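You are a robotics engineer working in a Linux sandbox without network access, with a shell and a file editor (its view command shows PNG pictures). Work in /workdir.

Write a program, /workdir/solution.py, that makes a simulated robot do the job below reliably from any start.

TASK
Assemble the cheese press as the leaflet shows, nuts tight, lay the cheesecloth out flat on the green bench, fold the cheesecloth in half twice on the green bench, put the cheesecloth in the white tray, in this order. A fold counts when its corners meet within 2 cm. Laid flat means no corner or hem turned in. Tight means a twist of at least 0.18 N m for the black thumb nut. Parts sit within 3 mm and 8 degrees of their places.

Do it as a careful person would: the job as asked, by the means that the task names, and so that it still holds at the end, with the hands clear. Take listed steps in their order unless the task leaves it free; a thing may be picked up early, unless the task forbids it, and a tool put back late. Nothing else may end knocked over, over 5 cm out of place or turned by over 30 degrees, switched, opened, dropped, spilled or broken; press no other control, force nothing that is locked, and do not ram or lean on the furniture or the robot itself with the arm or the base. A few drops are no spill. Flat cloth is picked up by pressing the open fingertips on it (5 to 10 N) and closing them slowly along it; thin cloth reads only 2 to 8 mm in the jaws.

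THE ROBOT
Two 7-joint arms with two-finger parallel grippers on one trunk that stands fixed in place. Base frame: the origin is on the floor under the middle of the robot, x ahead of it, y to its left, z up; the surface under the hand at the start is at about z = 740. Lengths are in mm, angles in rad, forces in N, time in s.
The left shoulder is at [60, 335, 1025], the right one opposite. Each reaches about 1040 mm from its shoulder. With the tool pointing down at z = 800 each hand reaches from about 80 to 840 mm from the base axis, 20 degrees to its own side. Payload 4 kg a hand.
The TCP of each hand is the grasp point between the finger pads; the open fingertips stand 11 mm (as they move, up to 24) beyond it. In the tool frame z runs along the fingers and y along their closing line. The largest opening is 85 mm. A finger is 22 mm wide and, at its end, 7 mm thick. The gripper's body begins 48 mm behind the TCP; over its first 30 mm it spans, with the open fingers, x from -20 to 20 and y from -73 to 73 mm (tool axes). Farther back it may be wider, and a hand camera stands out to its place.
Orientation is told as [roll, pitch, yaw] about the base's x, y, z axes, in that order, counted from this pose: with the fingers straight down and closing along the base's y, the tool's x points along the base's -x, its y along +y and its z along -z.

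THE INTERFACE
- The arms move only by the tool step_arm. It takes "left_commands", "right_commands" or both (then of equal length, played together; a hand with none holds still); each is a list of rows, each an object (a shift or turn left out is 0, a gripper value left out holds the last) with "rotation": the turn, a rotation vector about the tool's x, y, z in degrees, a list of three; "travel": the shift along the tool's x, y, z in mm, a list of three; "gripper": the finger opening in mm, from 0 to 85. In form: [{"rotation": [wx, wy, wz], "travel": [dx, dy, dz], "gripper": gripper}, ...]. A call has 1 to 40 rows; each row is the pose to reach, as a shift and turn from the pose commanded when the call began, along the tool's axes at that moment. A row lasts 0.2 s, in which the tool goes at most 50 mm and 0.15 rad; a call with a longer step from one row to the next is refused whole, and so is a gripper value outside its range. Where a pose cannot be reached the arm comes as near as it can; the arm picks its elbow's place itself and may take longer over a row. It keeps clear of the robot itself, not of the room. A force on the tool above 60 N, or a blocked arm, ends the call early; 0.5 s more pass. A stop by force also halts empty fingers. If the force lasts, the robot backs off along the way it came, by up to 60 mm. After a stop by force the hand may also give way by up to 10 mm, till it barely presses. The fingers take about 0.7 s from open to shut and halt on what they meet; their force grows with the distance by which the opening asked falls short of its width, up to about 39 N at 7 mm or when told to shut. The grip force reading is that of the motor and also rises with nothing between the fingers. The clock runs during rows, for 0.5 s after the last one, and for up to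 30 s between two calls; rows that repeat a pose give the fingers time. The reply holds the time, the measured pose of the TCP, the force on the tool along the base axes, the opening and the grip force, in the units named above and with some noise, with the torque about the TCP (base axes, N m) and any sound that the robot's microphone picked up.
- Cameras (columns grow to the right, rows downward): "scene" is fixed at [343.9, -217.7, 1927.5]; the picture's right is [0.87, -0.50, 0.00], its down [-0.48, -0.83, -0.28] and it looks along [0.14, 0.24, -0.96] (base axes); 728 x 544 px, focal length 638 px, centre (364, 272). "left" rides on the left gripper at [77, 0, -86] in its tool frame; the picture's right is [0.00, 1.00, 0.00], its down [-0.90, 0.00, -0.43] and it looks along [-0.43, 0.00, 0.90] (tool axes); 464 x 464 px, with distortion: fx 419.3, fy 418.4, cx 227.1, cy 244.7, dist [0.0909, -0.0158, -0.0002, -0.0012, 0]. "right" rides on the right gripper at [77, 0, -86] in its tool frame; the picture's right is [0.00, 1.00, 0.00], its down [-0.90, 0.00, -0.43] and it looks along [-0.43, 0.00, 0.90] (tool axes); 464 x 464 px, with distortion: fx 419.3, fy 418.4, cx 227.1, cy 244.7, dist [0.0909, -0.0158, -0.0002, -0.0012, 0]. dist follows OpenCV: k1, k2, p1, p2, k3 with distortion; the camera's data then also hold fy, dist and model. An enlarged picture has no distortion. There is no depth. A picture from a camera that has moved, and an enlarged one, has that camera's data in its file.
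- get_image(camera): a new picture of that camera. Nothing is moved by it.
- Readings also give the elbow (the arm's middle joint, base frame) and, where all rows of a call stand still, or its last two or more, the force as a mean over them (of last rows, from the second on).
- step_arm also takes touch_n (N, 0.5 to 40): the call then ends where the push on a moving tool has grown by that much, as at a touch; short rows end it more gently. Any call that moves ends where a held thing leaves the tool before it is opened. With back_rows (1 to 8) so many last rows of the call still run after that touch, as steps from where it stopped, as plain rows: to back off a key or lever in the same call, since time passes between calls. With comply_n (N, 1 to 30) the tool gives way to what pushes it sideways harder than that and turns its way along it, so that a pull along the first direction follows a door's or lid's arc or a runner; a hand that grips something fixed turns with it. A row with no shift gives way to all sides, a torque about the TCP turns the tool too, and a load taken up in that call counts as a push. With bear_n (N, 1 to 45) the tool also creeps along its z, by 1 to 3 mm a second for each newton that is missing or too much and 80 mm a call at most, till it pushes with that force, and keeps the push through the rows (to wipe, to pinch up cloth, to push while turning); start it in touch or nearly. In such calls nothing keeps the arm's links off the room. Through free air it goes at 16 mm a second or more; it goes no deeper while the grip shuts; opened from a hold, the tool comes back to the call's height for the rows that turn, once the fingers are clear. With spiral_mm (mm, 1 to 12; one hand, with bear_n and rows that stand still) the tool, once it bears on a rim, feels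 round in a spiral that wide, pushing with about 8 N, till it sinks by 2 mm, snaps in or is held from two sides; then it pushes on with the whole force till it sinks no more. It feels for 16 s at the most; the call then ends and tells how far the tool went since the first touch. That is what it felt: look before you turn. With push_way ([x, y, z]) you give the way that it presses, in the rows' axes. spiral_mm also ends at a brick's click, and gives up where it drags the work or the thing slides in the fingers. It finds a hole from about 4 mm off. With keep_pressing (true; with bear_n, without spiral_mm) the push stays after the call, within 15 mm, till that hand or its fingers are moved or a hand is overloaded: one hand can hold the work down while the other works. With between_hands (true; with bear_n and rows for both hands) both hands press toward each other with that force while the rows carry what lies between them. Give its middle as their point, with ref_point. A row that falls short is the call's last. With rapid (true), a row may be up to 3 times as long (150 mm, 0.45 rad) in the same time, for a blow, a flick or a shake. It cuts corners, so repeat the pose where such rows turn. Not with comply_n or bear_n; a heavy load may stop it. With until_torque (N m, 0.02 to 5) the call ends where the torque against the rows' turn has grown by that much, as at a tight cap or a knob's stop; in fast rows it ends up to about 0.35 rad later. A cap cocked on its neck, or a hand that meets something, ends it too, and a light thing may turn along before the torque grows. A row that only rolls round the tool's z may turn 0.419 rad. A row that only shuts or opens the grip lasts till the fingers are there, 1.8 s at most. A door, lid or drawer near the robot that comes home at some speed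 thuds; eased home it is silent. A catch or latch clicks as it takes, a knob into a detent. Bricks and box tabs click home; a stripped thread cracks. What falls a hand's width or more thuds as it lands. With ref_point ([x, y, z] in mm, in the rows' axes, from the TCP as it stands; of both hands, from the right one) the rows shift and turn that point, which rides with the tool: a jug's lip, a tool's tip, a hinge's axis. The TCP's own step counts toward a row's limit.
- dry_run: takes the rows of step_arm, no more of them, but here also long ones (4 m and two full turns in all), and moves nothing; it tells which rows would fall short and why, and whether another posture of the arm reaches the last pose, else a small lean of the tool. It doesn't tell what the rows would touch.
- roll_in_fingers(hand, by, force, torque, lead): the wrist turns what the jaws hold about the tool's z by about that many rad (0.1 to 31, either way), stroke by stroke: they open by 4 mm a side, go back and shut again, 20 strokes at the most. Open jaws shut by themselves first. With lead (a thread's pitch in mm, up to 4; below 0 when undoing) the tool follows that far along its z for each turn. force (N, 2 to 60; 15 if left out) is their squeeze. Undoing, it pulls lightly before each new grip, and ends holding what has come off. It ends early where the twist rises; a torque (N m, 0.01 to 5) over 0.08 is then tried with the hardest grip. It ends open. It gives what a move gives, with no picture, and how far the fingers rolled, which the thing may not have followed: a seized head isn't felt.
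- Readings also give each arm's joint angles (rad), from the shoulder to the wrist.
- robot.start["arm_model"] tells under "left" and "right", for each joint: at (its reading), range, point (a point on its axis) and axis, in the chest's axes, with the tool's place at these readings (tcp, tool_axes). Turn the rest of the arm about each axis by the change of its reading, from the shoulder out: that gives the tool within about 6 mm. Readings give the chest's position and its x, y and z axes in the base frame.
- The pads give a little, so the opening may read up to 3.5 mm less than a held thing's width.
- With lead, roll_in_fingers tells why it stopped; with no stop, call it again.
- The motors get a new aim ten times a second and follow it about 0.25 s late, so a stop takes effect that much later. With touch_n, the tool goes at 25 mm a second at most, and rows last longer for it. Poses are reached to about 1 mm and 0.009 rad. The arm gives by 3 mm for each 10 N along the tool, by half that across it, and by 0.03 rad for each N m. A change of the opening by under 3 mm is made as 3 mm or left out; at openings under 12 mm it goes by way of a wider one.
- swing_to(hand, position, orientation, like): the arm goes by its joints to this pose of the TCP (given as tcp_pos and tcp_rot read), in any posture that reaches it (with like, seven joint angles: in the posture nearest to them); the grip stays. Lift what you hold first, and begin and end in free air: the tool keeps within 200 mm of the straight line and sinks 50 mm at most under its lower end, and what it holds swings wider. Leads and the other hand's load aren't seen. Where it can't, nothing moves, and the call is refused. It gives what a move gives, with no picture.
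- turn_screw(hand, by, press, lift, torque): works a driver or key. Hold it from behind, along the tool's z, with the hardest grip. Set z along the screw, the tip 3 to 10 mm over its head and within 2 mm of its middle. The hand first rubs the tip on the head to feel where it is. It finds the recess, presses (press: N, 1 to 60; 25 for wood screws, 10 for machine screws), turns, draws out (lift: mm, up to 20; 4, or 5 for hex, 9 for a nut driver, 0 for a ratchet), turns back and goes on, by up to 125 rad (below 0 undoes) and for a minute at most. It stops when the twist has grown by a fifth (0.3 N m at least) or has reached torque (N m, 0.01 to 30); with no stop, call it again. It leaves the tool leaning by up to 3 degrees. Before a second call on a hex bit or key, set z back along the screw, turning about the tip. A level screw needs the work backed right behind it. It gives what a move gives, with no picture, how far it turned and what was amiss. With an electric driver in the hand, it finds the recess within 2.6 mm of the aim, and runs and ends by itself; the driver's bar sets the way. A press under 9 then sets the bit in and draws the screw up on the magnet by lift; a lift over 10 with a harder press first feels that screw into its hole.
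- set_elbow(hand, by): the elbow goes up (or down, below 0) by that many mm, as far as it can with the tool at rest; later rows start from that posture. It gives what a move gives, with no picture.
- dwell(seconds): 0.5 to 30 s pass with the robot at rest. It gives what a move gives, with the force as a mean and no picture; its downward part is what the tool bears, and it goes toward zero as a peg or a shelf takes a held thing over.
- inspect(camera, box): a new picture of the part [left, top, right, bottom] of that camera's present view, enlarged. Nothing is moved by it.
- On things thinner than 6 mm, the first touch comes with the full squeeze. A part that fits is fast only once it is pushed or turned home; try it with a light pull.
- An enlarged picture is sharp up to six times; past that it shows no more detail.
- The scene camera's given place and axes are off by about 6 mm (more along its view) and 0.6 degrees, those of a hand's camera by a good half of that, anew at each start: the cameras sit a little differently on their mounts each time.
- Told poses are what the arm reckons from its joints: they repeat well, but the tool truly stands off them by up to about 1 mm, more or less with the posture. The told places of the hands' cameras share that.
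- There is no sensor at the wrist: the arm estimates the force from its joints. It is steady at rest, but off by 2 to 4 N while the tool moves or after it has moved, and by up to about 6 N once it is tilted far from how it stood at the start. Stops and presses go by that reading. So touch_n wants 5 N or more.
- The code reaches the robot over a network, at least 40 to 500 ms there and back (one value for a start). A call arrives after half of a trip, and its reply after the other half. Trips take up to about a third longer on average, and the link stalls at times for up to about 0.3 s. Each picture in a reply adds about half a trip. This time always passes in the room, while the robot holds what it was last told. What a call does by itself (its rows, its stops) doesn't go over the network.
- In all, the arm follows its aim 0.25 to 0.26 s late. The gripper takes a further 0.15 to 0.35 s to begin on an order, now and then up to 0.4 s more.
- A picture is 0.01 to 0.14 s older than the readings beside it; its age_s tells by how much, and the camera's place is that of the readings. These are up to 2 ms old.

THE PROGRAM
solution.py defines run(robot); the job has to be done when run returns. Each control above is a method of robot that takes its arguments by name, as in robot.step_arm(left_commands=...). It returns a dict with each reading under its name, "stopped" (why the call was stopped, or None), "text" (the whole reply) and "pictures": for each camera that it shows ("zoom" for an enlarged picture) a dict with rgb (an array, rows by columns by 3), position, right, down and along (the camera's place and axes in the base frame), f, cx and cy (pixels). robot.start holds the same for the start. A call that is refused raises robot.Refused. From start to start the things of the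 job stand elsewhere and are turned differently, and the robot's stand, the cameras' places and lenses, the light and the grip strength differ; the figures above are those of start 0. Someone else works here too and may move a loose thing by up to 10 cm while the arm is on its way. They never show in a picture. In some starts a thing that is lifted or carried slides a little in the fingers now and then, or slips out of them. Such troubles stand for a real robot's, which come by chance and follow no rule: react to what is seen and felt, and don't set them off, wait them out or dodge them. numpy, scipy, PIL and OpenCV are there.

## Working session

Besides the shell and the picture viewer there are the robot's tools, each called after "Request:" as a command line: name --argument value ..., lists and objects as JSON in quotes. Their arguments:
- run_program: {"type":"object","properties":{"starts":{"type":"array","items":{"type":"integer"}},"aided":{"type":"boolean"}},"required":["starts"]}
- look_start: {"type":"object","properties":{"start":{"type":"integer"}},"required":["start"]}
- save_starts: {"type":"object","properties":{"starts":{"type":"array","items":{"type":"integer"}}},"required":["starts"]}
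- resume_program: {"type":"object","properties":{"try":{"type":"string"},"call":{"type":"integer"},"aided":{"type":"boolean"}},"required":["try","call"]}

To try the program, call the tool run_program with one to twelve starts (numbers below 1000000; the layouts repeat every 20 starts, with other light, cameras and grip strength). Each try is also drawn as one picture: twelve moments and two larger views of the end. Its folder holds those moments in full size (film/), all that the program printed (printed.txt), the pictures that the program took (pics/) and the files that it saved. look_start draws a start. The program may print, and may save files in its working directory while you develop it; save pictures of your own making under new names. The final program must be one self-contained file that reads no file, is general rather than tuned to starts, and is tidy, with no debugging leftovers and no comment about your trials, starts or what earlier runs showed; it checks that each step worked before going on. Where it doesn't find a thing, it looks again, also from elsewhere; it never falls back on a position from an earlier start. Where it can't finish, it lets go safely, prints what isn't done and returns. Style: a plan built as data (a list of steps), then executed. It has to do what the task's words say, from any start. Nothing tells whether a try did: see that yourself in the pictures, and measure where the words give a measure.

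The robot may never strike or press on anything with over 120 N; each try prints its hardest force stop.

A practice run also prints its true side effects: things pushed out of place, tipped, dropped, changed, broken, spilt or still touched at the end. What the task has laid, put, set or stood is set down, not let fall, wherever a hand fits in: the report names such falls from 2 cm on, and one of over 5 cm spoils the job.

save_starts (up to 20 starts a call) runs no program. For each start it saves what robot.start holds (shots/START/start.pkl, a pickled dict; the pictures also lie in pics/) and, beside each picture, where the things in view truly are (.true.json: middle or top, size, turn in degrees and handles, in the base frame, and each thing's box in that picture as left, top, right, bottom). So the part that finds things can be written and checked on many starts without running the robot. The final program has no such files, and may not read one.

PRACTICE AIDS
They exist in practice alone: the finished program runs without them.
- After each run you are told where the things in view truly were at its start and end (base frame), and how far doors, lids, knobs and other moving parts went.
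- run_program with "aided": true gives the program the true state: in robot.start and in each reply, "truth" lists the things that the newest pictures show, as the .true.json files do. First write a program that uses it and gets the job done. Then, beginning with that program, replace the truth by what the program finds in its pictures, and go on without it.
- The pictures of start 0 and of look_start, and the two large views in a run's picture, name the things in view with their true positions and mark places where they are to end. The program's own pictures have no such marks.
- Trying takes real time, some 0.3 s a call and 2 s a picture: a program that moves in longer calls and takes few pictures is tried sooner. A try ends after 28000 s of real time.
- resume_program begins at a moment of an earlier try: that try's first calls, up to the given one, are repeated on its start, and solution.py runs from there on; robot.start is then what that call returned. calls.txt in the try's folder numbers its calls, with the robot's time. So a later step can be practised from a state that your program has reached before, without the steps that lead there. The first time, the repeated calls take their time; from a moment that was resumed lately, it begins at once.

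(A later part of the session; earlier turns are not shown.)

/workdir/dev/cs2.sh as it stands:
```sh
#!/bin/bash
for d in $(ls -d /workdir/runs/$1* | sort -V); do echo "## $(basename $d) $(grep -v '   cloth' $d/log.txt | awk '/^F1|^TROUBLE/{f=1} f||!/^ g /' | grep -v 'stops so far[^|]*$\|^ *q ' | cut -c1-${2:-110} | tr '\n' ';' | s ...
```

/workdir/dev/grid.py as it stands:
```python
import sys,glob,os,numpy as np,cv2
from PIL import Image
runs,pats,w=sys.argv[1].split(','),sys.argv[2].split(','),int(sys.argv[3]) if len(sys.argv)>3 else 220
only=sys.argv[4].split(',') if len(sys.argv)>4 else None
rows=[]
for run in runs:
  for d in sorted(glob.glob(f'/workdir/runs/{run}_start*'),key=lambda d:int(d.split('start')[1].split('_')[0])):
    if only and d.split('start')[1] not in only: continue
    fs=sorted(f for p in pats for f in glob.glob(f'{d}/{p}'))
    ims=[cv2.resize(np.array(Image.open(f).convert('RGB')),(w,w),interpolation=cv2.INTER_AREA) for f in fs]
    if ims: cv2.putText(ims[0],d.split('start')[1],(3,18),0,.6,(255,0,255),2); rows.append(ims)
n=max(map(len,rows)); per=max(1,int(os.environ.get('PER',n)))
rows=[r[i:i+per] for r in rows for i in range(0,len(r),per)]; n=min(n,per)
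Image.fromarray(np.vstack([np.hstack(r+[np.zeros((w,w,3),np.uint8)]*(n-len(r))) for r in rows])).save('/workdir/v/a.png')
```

```bash
cd /workdir; ls runs/049_start213 | tr '\n' ' '; ls runs/052_start213 | tr '\n' ' '; python3 dev/grid.py 052 's0[5-9]*.png,s1[0-3]*.png' 200
```

```text
calls.txt film film.png log.txt pics printed.txt s01_z.png s02_s.png s03_z.png s04_z.png s05_z.png s06_pre.png s07_drag.png solution.py calls.txt film film.png log.txt pics printed.txt s01_z.png s02_s.png s03_z.png s04_z.png s05_z.png s06_far.png s07_far.png s08_far.png s09_mid.png s10_held.png s11_hang.png s12_off.png s13_z.png s14_t.png s15_h.png s16_laid.png s17_z.png solution.py 
```

View /workdir/v/a.png

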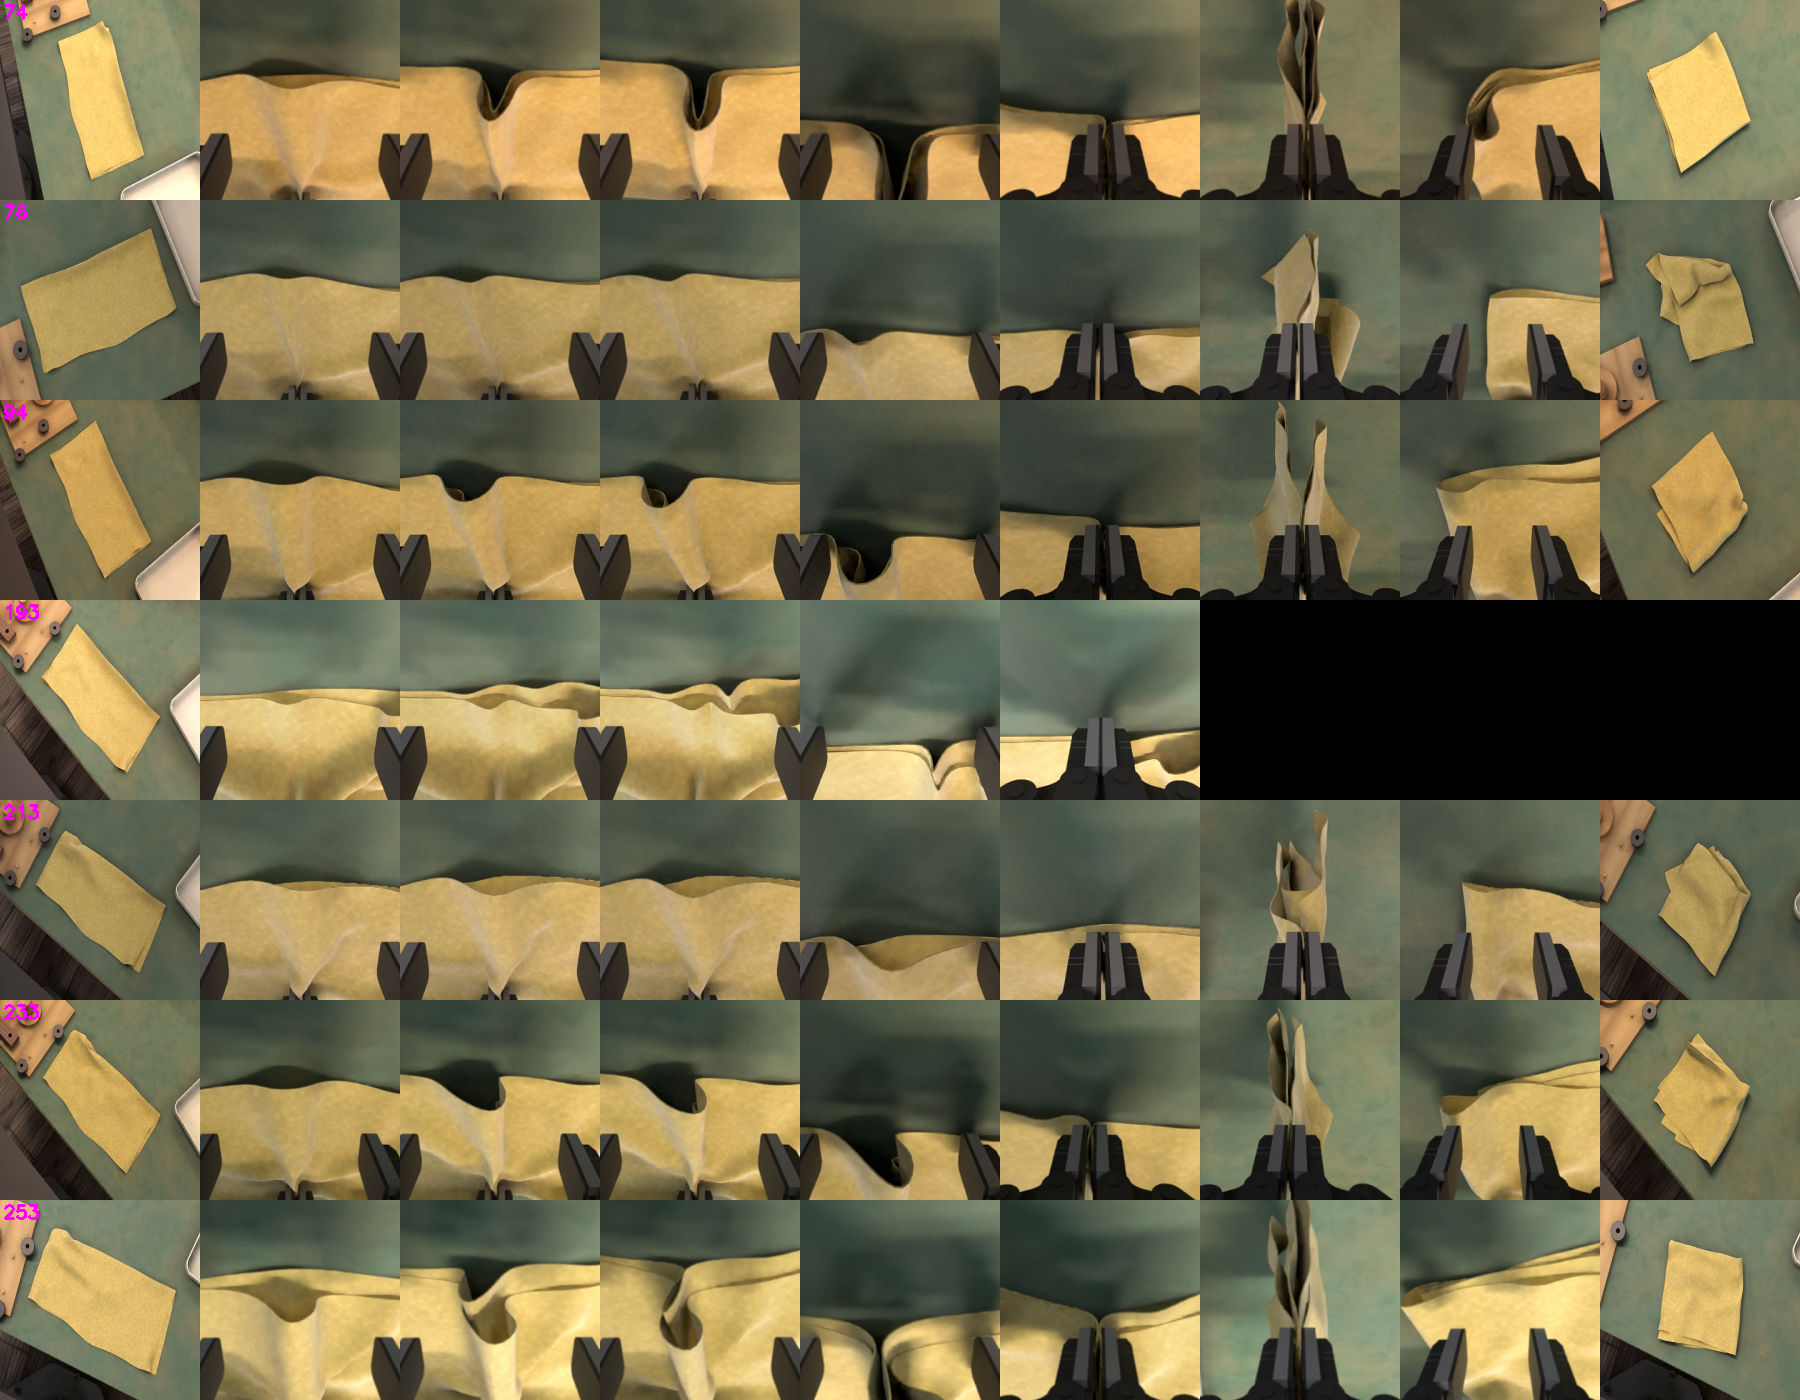

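```bash
cd /workdir; dev/cs2.sh 054 100 | cut -c1-900; sed -n '/^def fold_two/,/^def transfer/p' runs/054_start74/solution.py; python3 dev/grid.py 054 's*_g.png,s*_down.png,s*_off.png,s*_iron.png,s*_r*.png,s*_w*.png' 220
```

```text
## 054_start74 V (0,(0,0.6),('left',0,0.6)); b [[1,2]] [[2,-2]];s0 w 311 K2 [-314,154,0] K3 [-311,-133,0]; e 20;sm w 311 K2 [-314,154,0] K3 [-310,-140,0];s1 w 315 K2 [-319,149,0] K3 [-314,-159,0]; b [[0,1]] [[1,-2]]; down x [-120,-125,-158,-153] y [-161,143,153,-159] z [5,6,1,1]; off x [-128,-141,-158,-153] y [-163,143,153,-159] z [16,21,1,1]; pat x [-152,-151,-158,-153] y [-164,145,154,-159] z [11,17,1,1];F1 [154,316] miss [1,-5,10] [6,-10,16]; b [] [[-9,-4],[1,3]]; g 9.2 6.5; g 8.8 2.9; down x [-68,-73,-78,-71] y [-178,-141,-127,-170] z [7,25,6,1]; off x [-63,-76,-78,-65] y [-209,-186,-171,-201] z [6,2,21,1]; pat x [-59,-74,-76,-61] y [-240,-218,-204,-232] z [5,1,20,1];F2 [162,157] SPREAD 40 x [5,-5,-4,4] y [-18,6,21,-10] z [5,1,20,1]; b [[3,-1],[-7,-25],[-3,-7]]; g 3.2; g 2.9; h x [19,9,19,15] y [11,22,28,14] z [255,254,256,234]; g 2.9; laid x [-49,-58,-56,-55] y [-48,-37,-39,-42] z [
## 054_start76 V (0,(0,0,30),('right',0,0,32)); b [[1,-2]] [[2,1]];TROUBLE the right hand does not hold the cloth; 
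## 054_start94 V (3,(-3,0.6),('right',-3,0.6)); b [[2,6]] [[0,-5]];s0 w 309 K2 [-315,153,0] K3 [-310,-141,1]; e 27;sm w 309 K2 [-315,153,0] K3 [-309,-148,0];s1 w 315 K2 [-319,147,0] K3 [-313,-165,0]; b [[0,-3]] [[-3,0]]; down x [-118,-124,-163,-162] y [-166,143,154,-160] z [5,4,1,1]; off x [-121,-157,-185,-159] y [-168,141,148,-164] z [16,20,1,1]; pat x [-143,-160,-187,-159] y [-166,141,148,-164] z [9,19,1,1];F1 [164,318] miss [16,-4,8] [25,-10,18]; b [] [[5,15],[1,0]]; g 6.7 4.8; #73 step_arm: stopped in row 4 (left hand): the held thing left the tool; g 0.0 2.9;TROUBLE the left hand does not hold the cloth; 
## 054_start193 V (8,(6,0.6),('left',6,0.6)); b [[5,9]] [[-5,-12]];s0 w 308 K2 [-310,141,0] K3 [-309,-131,1]; e 20;sm w 308 K2 [-310,141,0] K3 [-307,-141,0];s1 w 314 K2 [-313,135,0] K3 [-314,-156,0]; b [[1,8]] [[-4,-8]]; down x [-123,-119,-169,-173] y [-155,143,157,-147] z [7,5,1,1]; off x [-127,-152,-185,-172] y [-159,146,158,-151] z [15,18,1,1]; pat x [-146,-162,-185,-172] y [-157,144,158,-152] z [8,15,1,1];F1 [168,319] miss [26,-7,7] [21,-15,14]; b [] [[-9,-15],[6,6]]; g 3.0 0.4;TROUBLE the right hand does not hold the cloth; 
## 054_start213 V (3,(0,0),('left',0,0)); b [[2,3]] [[0,-2]];s0 w 309 K2 [-312,155,0] K3 [-308,-130,0]; e 19;sm w 309 K2 [-312,155,0] K3 [-307,-127,0];s1 w 314 K2 [-317,154,0] K3 [-313,-158,0]; b [[4,3]] [[2,-1]]; down x [-118,-124,-161,-147] y [-160,150,151,-160] z [5,5,1,1]; off x [-139,-137,-162,-147] y [-160,149,153,-161] z [19,22,1,1]; pat x [-144,-149,-161,-147] y [-162,150,154,-161] z [14,17,1,1];F1 [157,317] miss [3,-1,13] [12,-5,16]; b [] [[-2,-12],[3,0]]; g 9.9 4.0; g 9.6 2.5; down x [-71,-65,-79,-72] y [-174,-128,-129,-171] z [8,35,4,1]; off x [-71,-62,-73,-71] y [-176,-157,-127,-172] z [3,4,20,1]; pat x [-67,-60,-70,-67] y [-203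,-184,-159,-199] z [3,4,16,1];F2 [159,162] SPREAD 44 x [-2,6,-2,-2] y [-17,2,27,-13] z [3,4,16,1]; b [[-1,1],[-20,-7],[-4,-2]]; g 4.0; g 2.8; h x [14,7,4,8] y [16,22,29,20] z [234,246,256,231]; g 2.8; laid x [-53,-59,-56,-59] y [-46,-40,-43,-40] z [5,1
## 054_start233 V (1,(-3,0),('right',-3,0)); b [[3,0]] [[-1,-2]];s0 w 309 K2 [-313,150,0] K3 [-309,-133,0]; e 20;sm w 309 K2 [-313,150,0] K3 [-310,-135,1];s1 w 315 K2 [-317,148,0] K3 [-314,-154,1]; b [[0,1]] [[0,1]]; down x [-119,-124,-160,-156] y [-161,142,151,-157] z [4,4,1,2]; off x [-126,-136,-160,-156] y [-165,142,151,-158] z [16,21,1,1]; pat x [-145,-149,-160,-155] y [-163,144,152,-158] z [13,16,1,1];F1 [159,318] miss [10,-5,12] [10,-9,15]; b [] [[4,14],[0,3]]; g 2.3 4.3; #73 step_arm: stopped in row 4 (left hand): the held thing left the tool; g 0.0 2.0;TROUBLE the left hand does not hold the cloth; 
## 054_start253 V (3,(3,0),('right',3,0)); b [[2,3]] [[-1,-3]];s0 w 309 K2 [-312,154,0] K3 [-310,-134,0]; e 22;sm w 309 K2 [-312,154,0] K3 [-310,-139,0];s1 w 314 K2 [-318,148,0] K3 [-313,-157,0]; b [[1,5]] [[1,-3]]; down x [-120,-124,-157,-154] y [-158,144,153,-157] z [5,5,1,1]; off x [-130,-130,-159,-154] y [-159,145,154,-157] z [18,18,1,1]; pat x [-150,-147,-159,-154] y [-158,144,155,-157] z [4,17,1,1];F1 [157,315] miss [4,-1,3] [11,-11,16]; b [] [[0,1],[-1,-3]]; g 3.1 5.3; g 1.7 2.9; down x [-58,-70,-76,-69] y [101,153,163,124] z [10,6,1,3]; off x [-65,-70,-76,-66] y [180,154,161,125] z [10,4,1,18]; pat x [-59,-65,-72,-68] y [180,175,178,154] z [24,7,1,23];F2 [158,150] SPREAD 27 x [7,1,-6,-3] y [8,3,7,-17] z [24,7,1,23]; b [[-9,-10],[-8,-2],[0,0],[-19,15]]; g 1.7; g 1.7; h x [-45,-53,-55,7] y [48,45,47,-32] z [15,6,-2,245]; g 1.7; laid x [94,84,146,-61] y [-53,75,-41,31] z [20,6,5,24]
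def fold_two(job,s,far,inset,roll,op=42,force=18):
    C,X,Y=axes(s); near=[h for h in HANDS if h!=far][0]; k=-int(SIDE[far]); o=s.frame.yaw-k*PI/2
    a,b=((C[0],C[3]),(C[1],C[2]))[::k]
    N,to=({far:Nip(e[0]-X*20,o,k,.38),near:Nip(e[1]+X*inset,o,k,0)} for e in (a,b))
    fold_over(job,Frame(at_height(s.frame.p,BENCH),s.frame.R),N,to,op,5,force,1.0,roll,11,near)
def run(robot):
    job=Job(robot); g=job.arms; n=startno(); v=VAR[n]
    print('V',v)
    tray=cheat_calibrate(job)
    try:
        s=see_cloth(job); lane,sp=find_lane(job,160,175,157,vec(470,0,0))
        end=spread_side(job,s,lane,8,0,40,v[0])['right']
        e=float((truecorners()[3]-end.point)@along(end.out)); print(' e',round(e))
        if e<30: smooth(job,{'right':end},{'right':e},min(46-e,42)); zs(job,'sm'); flatrep('sm')
        s=see_cloth(job); C,X,Y=axes(s)
        stretch_pair(job,C[1]+(-X-Y)*14,C[3]+(X+Y)*8,11)
        s=see_cloth(job); flatrep('s1')
        fold_one(job,s,*v[1])
        s=see_cloth(job); K=truecorners(); print('F1',I(s.size),'miss',I((K[0]-K[3])@s.frame.R),I((K[1]-K[2])@s.frame.R))
        fold_two(job,s,*v[2])
        s=report(job,'F2')
        transfer(job,s,tray,None); report(job,'TRAY')
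    except Trouble as t:
        print('TROUBLE',t); g.move_both({h:[g.aim[h]]*3 for h in HANDS},grip=40); job.survey()
VAR=dict(zip((213,233,253,74,94,193,76),[(3,(0,0),('left',0,0)),(1,(-3,0),('right',-3,0)),(3,(3,0),('right',3,0)),(0,(0,.6),('left',0,.6)),(3,(-3,.6),('right',-3,.6)),(8,(6,.6),('left',6,.6)),(0,(0,0,30),('right',0,0,32))]))
```

View /workdir/v/a.png

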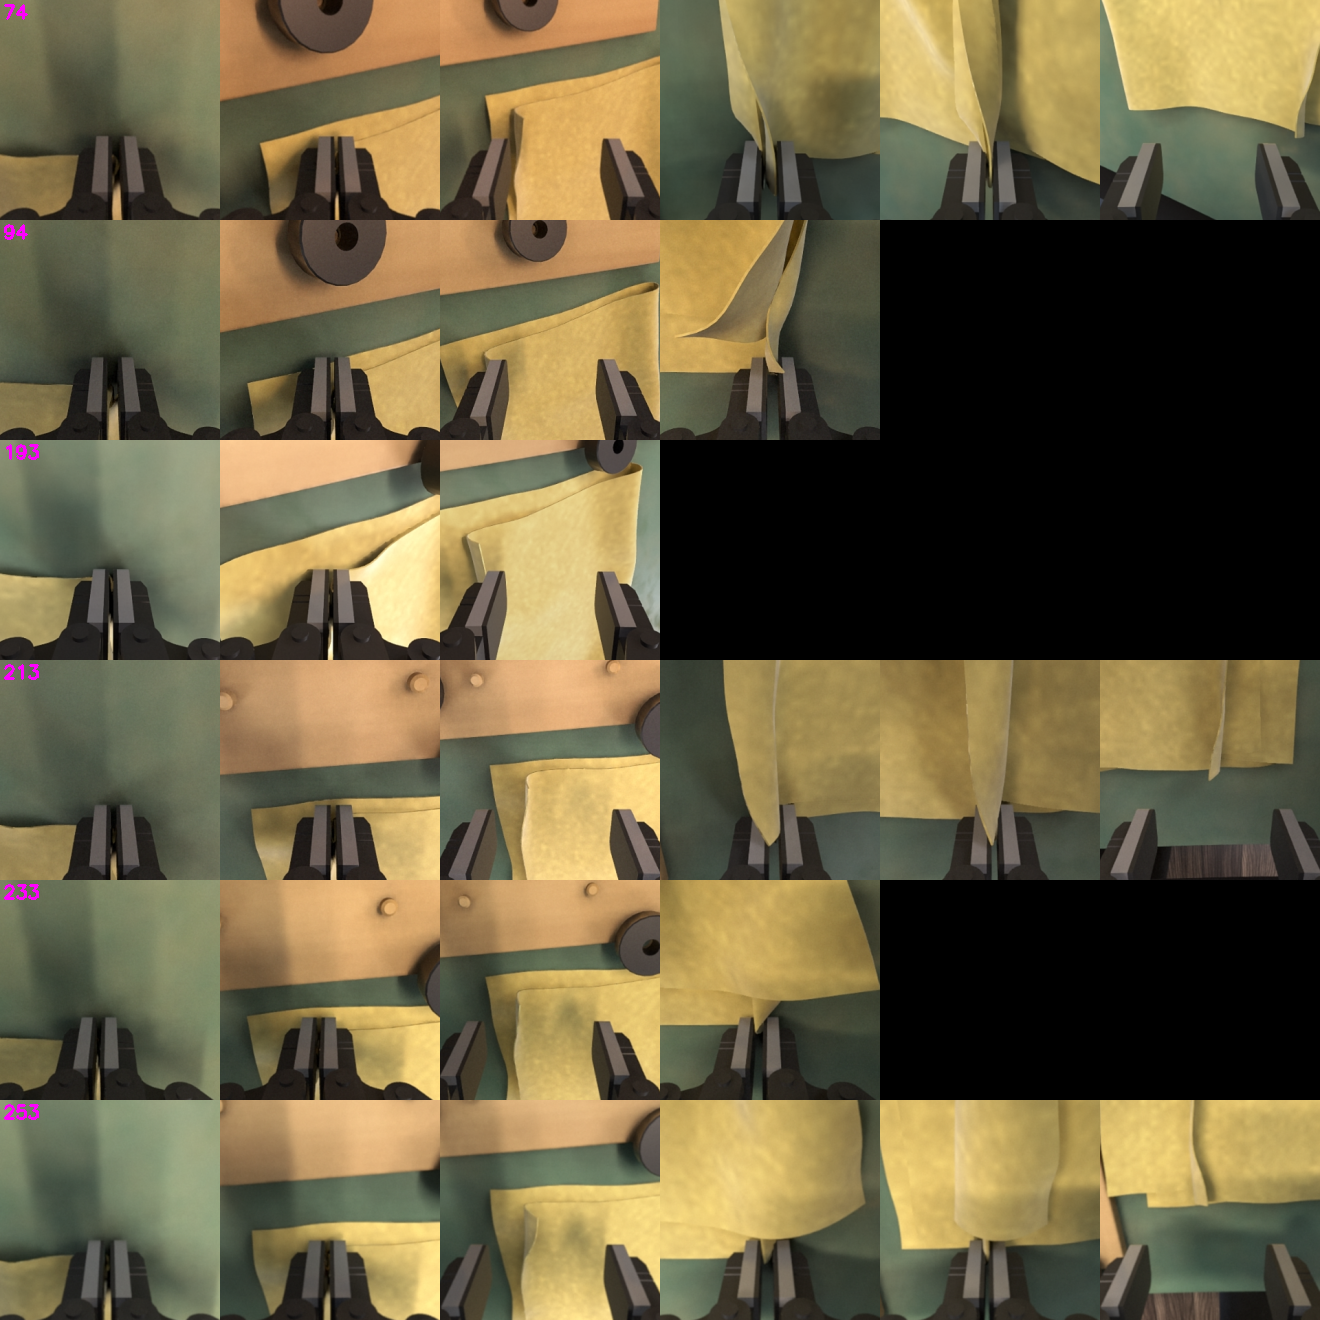

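```bash
cd /workdir; for d in runs/046_*; do echo "## $(basename $d) $(grep -v '   cloth\|^ *q \|#' $d/log.txt | sed 's/, /,/g' | cut -c1-100 | tr '\n' ';')"; done | cut -c1-700; sed -n '/^def fold_wide/,/^def run/p' runs/046_start73/solution.py | head -40;  sed -n '/^def run/,$p' runs/046_start73/solution.py
```

```text
## 046_start113 V c; g 2.4 2.0; g 2.0 2.0;s0 w 309 K2 [-313,152,0] K3 [-310,-122,0];s1 w 315 K2 [-319,146,0] K3 [-296,-156,0]; g 2.0 2.0; g 2.0 2.0; g 2.0 2.0;F1 [153,318] miss [-8,-13,-14] [-1,-2,0]; g 6.4 10.0; g 6.8 3.2;  laid x [8,-12,-5,8] y [141,-132,-132,123] z [1,5,11,11];  over x [7,-10,-4,8] y [27,-18,-19,10] z [1,3,12,10];  open x [3,-4,0,1] y [30,-24,-14,7] z [1,1,4,1];  off x [4,-2,-4,2] y [27,-27,-10,10] z [1,1,1,1];  wiped x [4,-2,-4,2] y [28,-27,-12,11] z [1,1,1,1];F2 [153,153] SPREAD 56 x [9,-7,-7,4] y [27,-27,-11,11] z [1,1,1,1];
## 046_start133 V d; g 5.2 2.4; g 1.6 2.0;s0 w 307 K2 [-312,155,0] K3 [-310,-126,0];s1 w 316 K2 [-320,146,0] K3 [-312,-140,0]; g 4.4 2.0; g 1.6 2.0; g 1.6 2.0;F1 [155,324] miss [5,-14,-2] [-9,-31,1]; g 3.6 4.8;  held x [-5,9,7,-11] y [-123,116,116,-109] z [1,8,3,3];  over x [-8,14,8,-14] y [-38,31,32,-24] z [1,13,11,2];  open x [-17,20,18,-21] y [-37,19,41,-23] z [1,15,9,1];  off x [-17,20,18,-21] y [-37,19,41,-23] z [1,15,9,1];  wiped x [-23,22,23,-22] y [-17,5,14,-3] z [1,20,22,2];F2 [163,141] SPREAD 55 x [-13,17,14,-18] y [-25,15,23,-12] z [1,21,23,2];
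## 046_start153 V e; g 1.6 1.6; g 1.2 1.6;TROUBLE the left hand does not hold the cloth;
## 046_start173 V f; g 2.4 4.0; g 1.9 1.9;s0 w 309 K2 [-313,151,0] K3 [-309,-137,1];s1 w 315 K2 [-320,143,0] K3 [-311,-167,0]; g 2.9 3.5; g 1.9 1.9; g 1.9 1.9;F1 [152,319] miss [5,-10,-1] [0,-10,1]; g 7.2 6.7;  held x [1,1,1,-2] y [-142,133,139,-131] z [1,2,1,3];  hang x [7,-7,-2,3] y [-4,3,4,-3] z [28,28,41,41];  off x [8,-4,-7,3] y [7,6,-6,-7] z [1,1,2,1];F2 [159,161] SPREAD 20 x [8,-4,-7,3] y [7,6,-6,-7] z [1,1,2,1];
## 046_start193 V g; g 1.5 1.9; g 1.5 1.9;s0 w 309 K2 [-295,154,0] K3 [-309,-122,0];s1 w 316 K2 [-313,141,1] K3 [-297,-154,0]; g 1.5 2.2; g 1.5 1.9; g 1.5 1.9;F1 [164,321] miss [40,-14,-10] [14,-12,-1]; g 1.9;  hump x [29,7,-14,-22] y [-165,145,141,-121] z [1,1,1,8];  hump x [29,7,-14,-22] y [-164,146,146,-128] z [1,2,2,10]; g 3.7 3.3;  held x [39,13,-26,-26] y [-150,134,114,-99] z [1,2,1,10];  hang x [54,11,-39,-25] y [-25,14,11,0] z [13,44,64,79];  off x [86,17,-46,-57] y [38,13,-11,-39] z [1,4,1,1];F2 [180,158] SPREAD 163 x [89,18,-47,-60] y [31,11,-8,-35] z [1,4,1,1];
## 046_start73 V a; g 5.2 2.0; g 2.0 1.5;s0 w 309 K2 [-314,152,0] K3 [-310,-136,0];s1 w 314 K2 [-320,145,0] K3 [-312,-167,0]; g 4.5 4.5; g 2.0 2.0; g 2.0 2.0;F1 [157,317] miss [0,1,-1] [1,4,0]; g 6.0 6.5; g 5.2 4.8;  laid x [-6,8,6,-8] y [145,-141,-141,137] z [1,5,6,1];  over x [-9,10,8,-10] y [28,-25,-24,21] z [1,2,4,1];  open x [-10,10,10,-10] y [24,-29,-11,17] z [1,2,3,1];  off x [-10,10,10,-10] y [24,-29,-11,17] z [1,2,3,1];  wiped x [-14,13,15,-14] y [15,-30,7,8] z [1,2,3,1];F2 [173,154] SPREAD 52 x [-13,12,15,-14] y [15,-30,6,9] z [1,2,3,1];
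## 046_start93 V b; g 4.4 2.3; g 2.1 2.3;s0 w 309 K2 [-313,150,0] K3 [-309,-133,0];s1 w 315 K2 [-319,145,0] K3 [-313,-167,0]; g 2.3 4.8; g 2.3 2.1; g 2.3 2.1;F1 [154,316] miss [1,-2,-1] [1,-1,0]; g 4.0 3.6; g 3.6 3.6;  laid x [6,-6,-8,8] y [143,-138,-137,132] z [1,5,5,1];  over x [5,-5,-7,7] y [30,-23,-24,17] z [1,3,6,3];  open x [5,-5,-8,8] y [20,-13,-14,7] z [1,1,3,2];  off x [6,-6,-8,8] y [19,-12,-13,6] z [1,1,3,2];  wiped x [7,-6,-9,8] y [15,-8,-8,1] z [1,1,2,1];F2 [163,156] SPREAD 28 x [7,-6,-9,8] y [15,-8,-8,1] z [1,1,2,1];
def fold_wide(job,s,far,op):
    g=job.arms; N,to=end_nips(s,far); held=scoop(job,N,op,8,5); state2(job,'held',s,far); t=op-5
    ends={h:n.moved(t-5) for h,n in to.items()}; D=np.mean([norm(ends[h].point-held[h].point) for h in held])
    st=lambda sh,z: posed({h:held[h].toward(ends[h],sh) for h in held},0,z)
    carry(job,st(.04,18),st(.42,.42*D),st(.58,.42*D),st(.88,13+.12*D),speed=110); carry(job,st(1,13),speed=60,rest=1); state2(job,'over',s,far)
    open_along(job,{h:-along(n.out) for h,n in to.items()},56); state2(job,'open',s,far); lift_off(job,by=50); state2(job,'off',s,far)
    wipe(job,to,[(t+15,45),(t+15,12),(t/2-5,11),(t/2-14,6)]); lift_off(job); state2(job,'wiped',s,far)
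def fold_mid(job,s,far,mode):
    g=job.arms; C,X,Y=axes(s); near=[h for h in HANDS if h!=far][0]; o=s.frame.yaw-PI/2
    F,E=(C[0]+C[1])/2,(C[2]+C[3])/2
    held={far:Nip(F-X*16+UP*2,o,1,.2),near:Nip(E+X*(13 if mode=='f' else 30)+UP*2,o,1,-.28)}
    if mode=='g':
        n={near:Nip(E,s.frame.yaw+PI,-int(SIDE[near])*-1)}; h1=scoop(job,n,44,8,5); carry(job,posed(h1,0,45),speed=80); state2(job,'hump',s,near)
        g.grip(near,40); lift_off(job,[near]); state2(job,'hump',s,near)
    pinch(job,posed(held),48 if mode=='f' else 60,20 if mode=='f' else 5); state2(job,'held',s,near)
    st=lambda d,z,r=0: posed(held,d,z,r)
    carry(job,st(0,23),st(0,188),speed=130); state2(job,'hang',s,near)
    carry(job,st(-190,190),speed=130,rest=2)
    carry(job,st(-190,154),st(-50,45,-.38),st(-12,12,-.55),st(0,8,-.55),speed=120,rest=1)
    open_along(job,dict.fromkeys(HANDS,-Y+UP*.52),30); lift_off(job); state2(job,'off',s,near)
def run(robot):
def run(robot):
    job=Job(robot); g=job.arms; n=startno(); v=VAR[n]
    print('V',v)
    tray=cheat_calibrate(job)
    try:
        s=see_cloth(job); lane,sp=find_lane(job,160,175,157,vec(480,0,0))
        spread_side(job,s,lane); s=see_cloth(job); C,X,Y=axes(s)
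        stretch_pair(job,C[1]+(-X-Y)*14,C[3]+(X+Y)*8)
        s=see_cloth(job); flatrep('s1')
        strip,sp=find_lane(job,85,100,172,vec(420,0,0))
        fold_h(job,s,strip)
        s=see_cloth(job); K=truecorners(); print('F1',I(s.size),'miss',I((K[0]-K[3])@s.frame.R),I((K[1]-K[2])@s.frame.R))
        if v in 'abc': fold_flip(job,s,'right',v)
        elif v in 'de': fold_wide(job,s,'right',82 if v=='d' else 63)
        else: fold_mid(job,s,'right',v)
        s=report(job,'F2')
    except Trouble as t:
        print('TROUBLE',t); g.move_both({h:[g.aim[h]]*3 for h in HANDS},grip=40); job.survey()
VAR=dict(zip(range(73,200,20),'abcdefg'))
```

```bash
cd /workdir; f=runs/046_start73/solution.py; awk '/^def (fold_flip|end_nips|wipe)/{p=1;print;next} /^def /{p=0} p' $f; awk '/^def (fold_s)/{p=1;print;next} /^def /{p=0} p' runs/053_start74/solution.py; ls runs/046_start73; python3 dev/grid.py 046 's*_laid.png,s*_over.png,s*_open.png,s*_off.png,s*_wiped.png,s1?_z.png' 260 73,93,113
```

```text
def end_nips(s,far):
    C,X,Y=axes(s); near=[h for h in HANDS if h!=far][0]; k=int(SIDE[far]); o=s.frame.yaw-k*PI/2
    a,b=((C[0],C[3]),(C[1],C[2]))[::k]
    return [{far:Nip(e[0]-X*20,o,k,.2),near:Nip(e[1]+X*18,o,k,-.28)} for e in (a,b)]
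def wipe(job,held,strokes,force=0):
    st=lambda d,z:{h:n.moved(d,z+11*abs(math.sin(n.splay))).pose(h) for h,n in held.items()}
    carry(job,st(strokes[0][0],45),grip=0,rest=3); carry(job,*[st(*x) for x in strokes],speed=50)
def fold_flip(job,s,far,mode):
    g=job.arms; N,_=end_nips(s,far); held=scoop(job,N,44,8,5); st=lambda d,z,r=0: posed(held,d,z,r); out={h:along(n.out) for h,n in held.items()}
    carry(job,st(0,20),st(10,150),st(70,305),speed=170,rest=1); check_holding(job)
    carry(job,st(70,283),st(-140,46),st(-190,13),st(-237,11),speed=150); state2(job,'laid',s,far)
    D=234; p=lambda sh,z,r=0: st(-237+D*sh,z,r); r=.5*(mode=='b')
    carry(job,p(.04,18),p(.42,.42*D),p(.58,.42*D),p(.88,13+.12*D,r),speed=110); carry(job,p(1,8,r),speed=60,rest=1); state2(job,'over',s,far)
    open_along(job,out,46); state2(job,'open',s,far)
    if mode=='c':
        g.move_both({h:[g.aim[h].shifted(UP*3),g.aim[h].shifted(UP*3+out[h]*44)] for h in HANDS},speed=40)
    lift_off(job); state2(job,'off',s,far)
    if mode=='a': wipe(job,held,[(0,22),(8,15),(16,8),(19,5)])
    if mode=='b': wipe(job,held,[(-10,22),(-8,14),(6,12),(22,7),(28,5)])
    if mode=='c': wipe(job,held,[(20,22),(24,5)])
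    lift_off(job); state2(job,'wiped',s,far)
def fold_s(job,s,lane,z=7,roll=0,op=44,outside=5,reach=203,H=125):
    g=job.arms; C,X,Y=axes(s); o=s.frame.yaw-PI/2
    held=scoop(job,{'right':Nip(C[0]-X*20,o,1,.22),'left':Nip(C[3]+X*16,o,1,-.28)},op,12,outside,1.0)
    zs(job,'g','left')
    flap=op-outside; L=s.size[1]-flap; mid=np.mean([n.point for n in held.values()],0); turn=wrap(lane.yaw+PI-o)
    F=lane@Frame(vec(-70,0,0))
    up=lambda y,z,t=0: posed(regrouped(held,mid+Y*y+UP*z,t))
    N=lambda x,z: regrouped(held,F.place(vec(x,0,z)),turn)
    P=lambda x,z,r=0: posed(N(x,z),0,0,r)
    carry(job,up(0,30),speed=80); carry(job,up(45,150),up(130,L+10,turn/3),P(-55,L+45),speed=150,rest=3); check_holding(job)
    state4(job,'hang',F)
    carry(job,P(-55,L+12),P(reach-50,H+5),P(reach,H),speed=120,rest=2); D=state4(job,'mid',F)
    x=(D[1,0]+D[2,0])/2+flap
    carry(job,P(150,108),P(x+55,62,roll/2),P(x+10,18,roll),P(x,z,roll),speed=100,rest=1); state4(job,'down',F)
    open_along(job,dict.fromkeys(HANDS,-F.R[:,0]*math.cos(roll)+UP*math.sin(roll)),40); lift_off(job); D=state4(job,'off',F)
    e=x-max(D[0,0],D[3,0]); print(' e',round(e))
    smooth(job,N(x,3),dict.fromkeys(HANDS,min(e,30)),min(46-e,42),tag='sm'); state4(job,'smooth',F)
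calls.txt
film
film.png
log.txt
pics
printed.txt
s01_z.png
s02_s.png
s03_z.png
s04_z.png
s05_z.png
s06_laid.png
s07_over.png
s08_open.png
s09_off.png
s10_wiped.png
s11_z.png
solution.py
```

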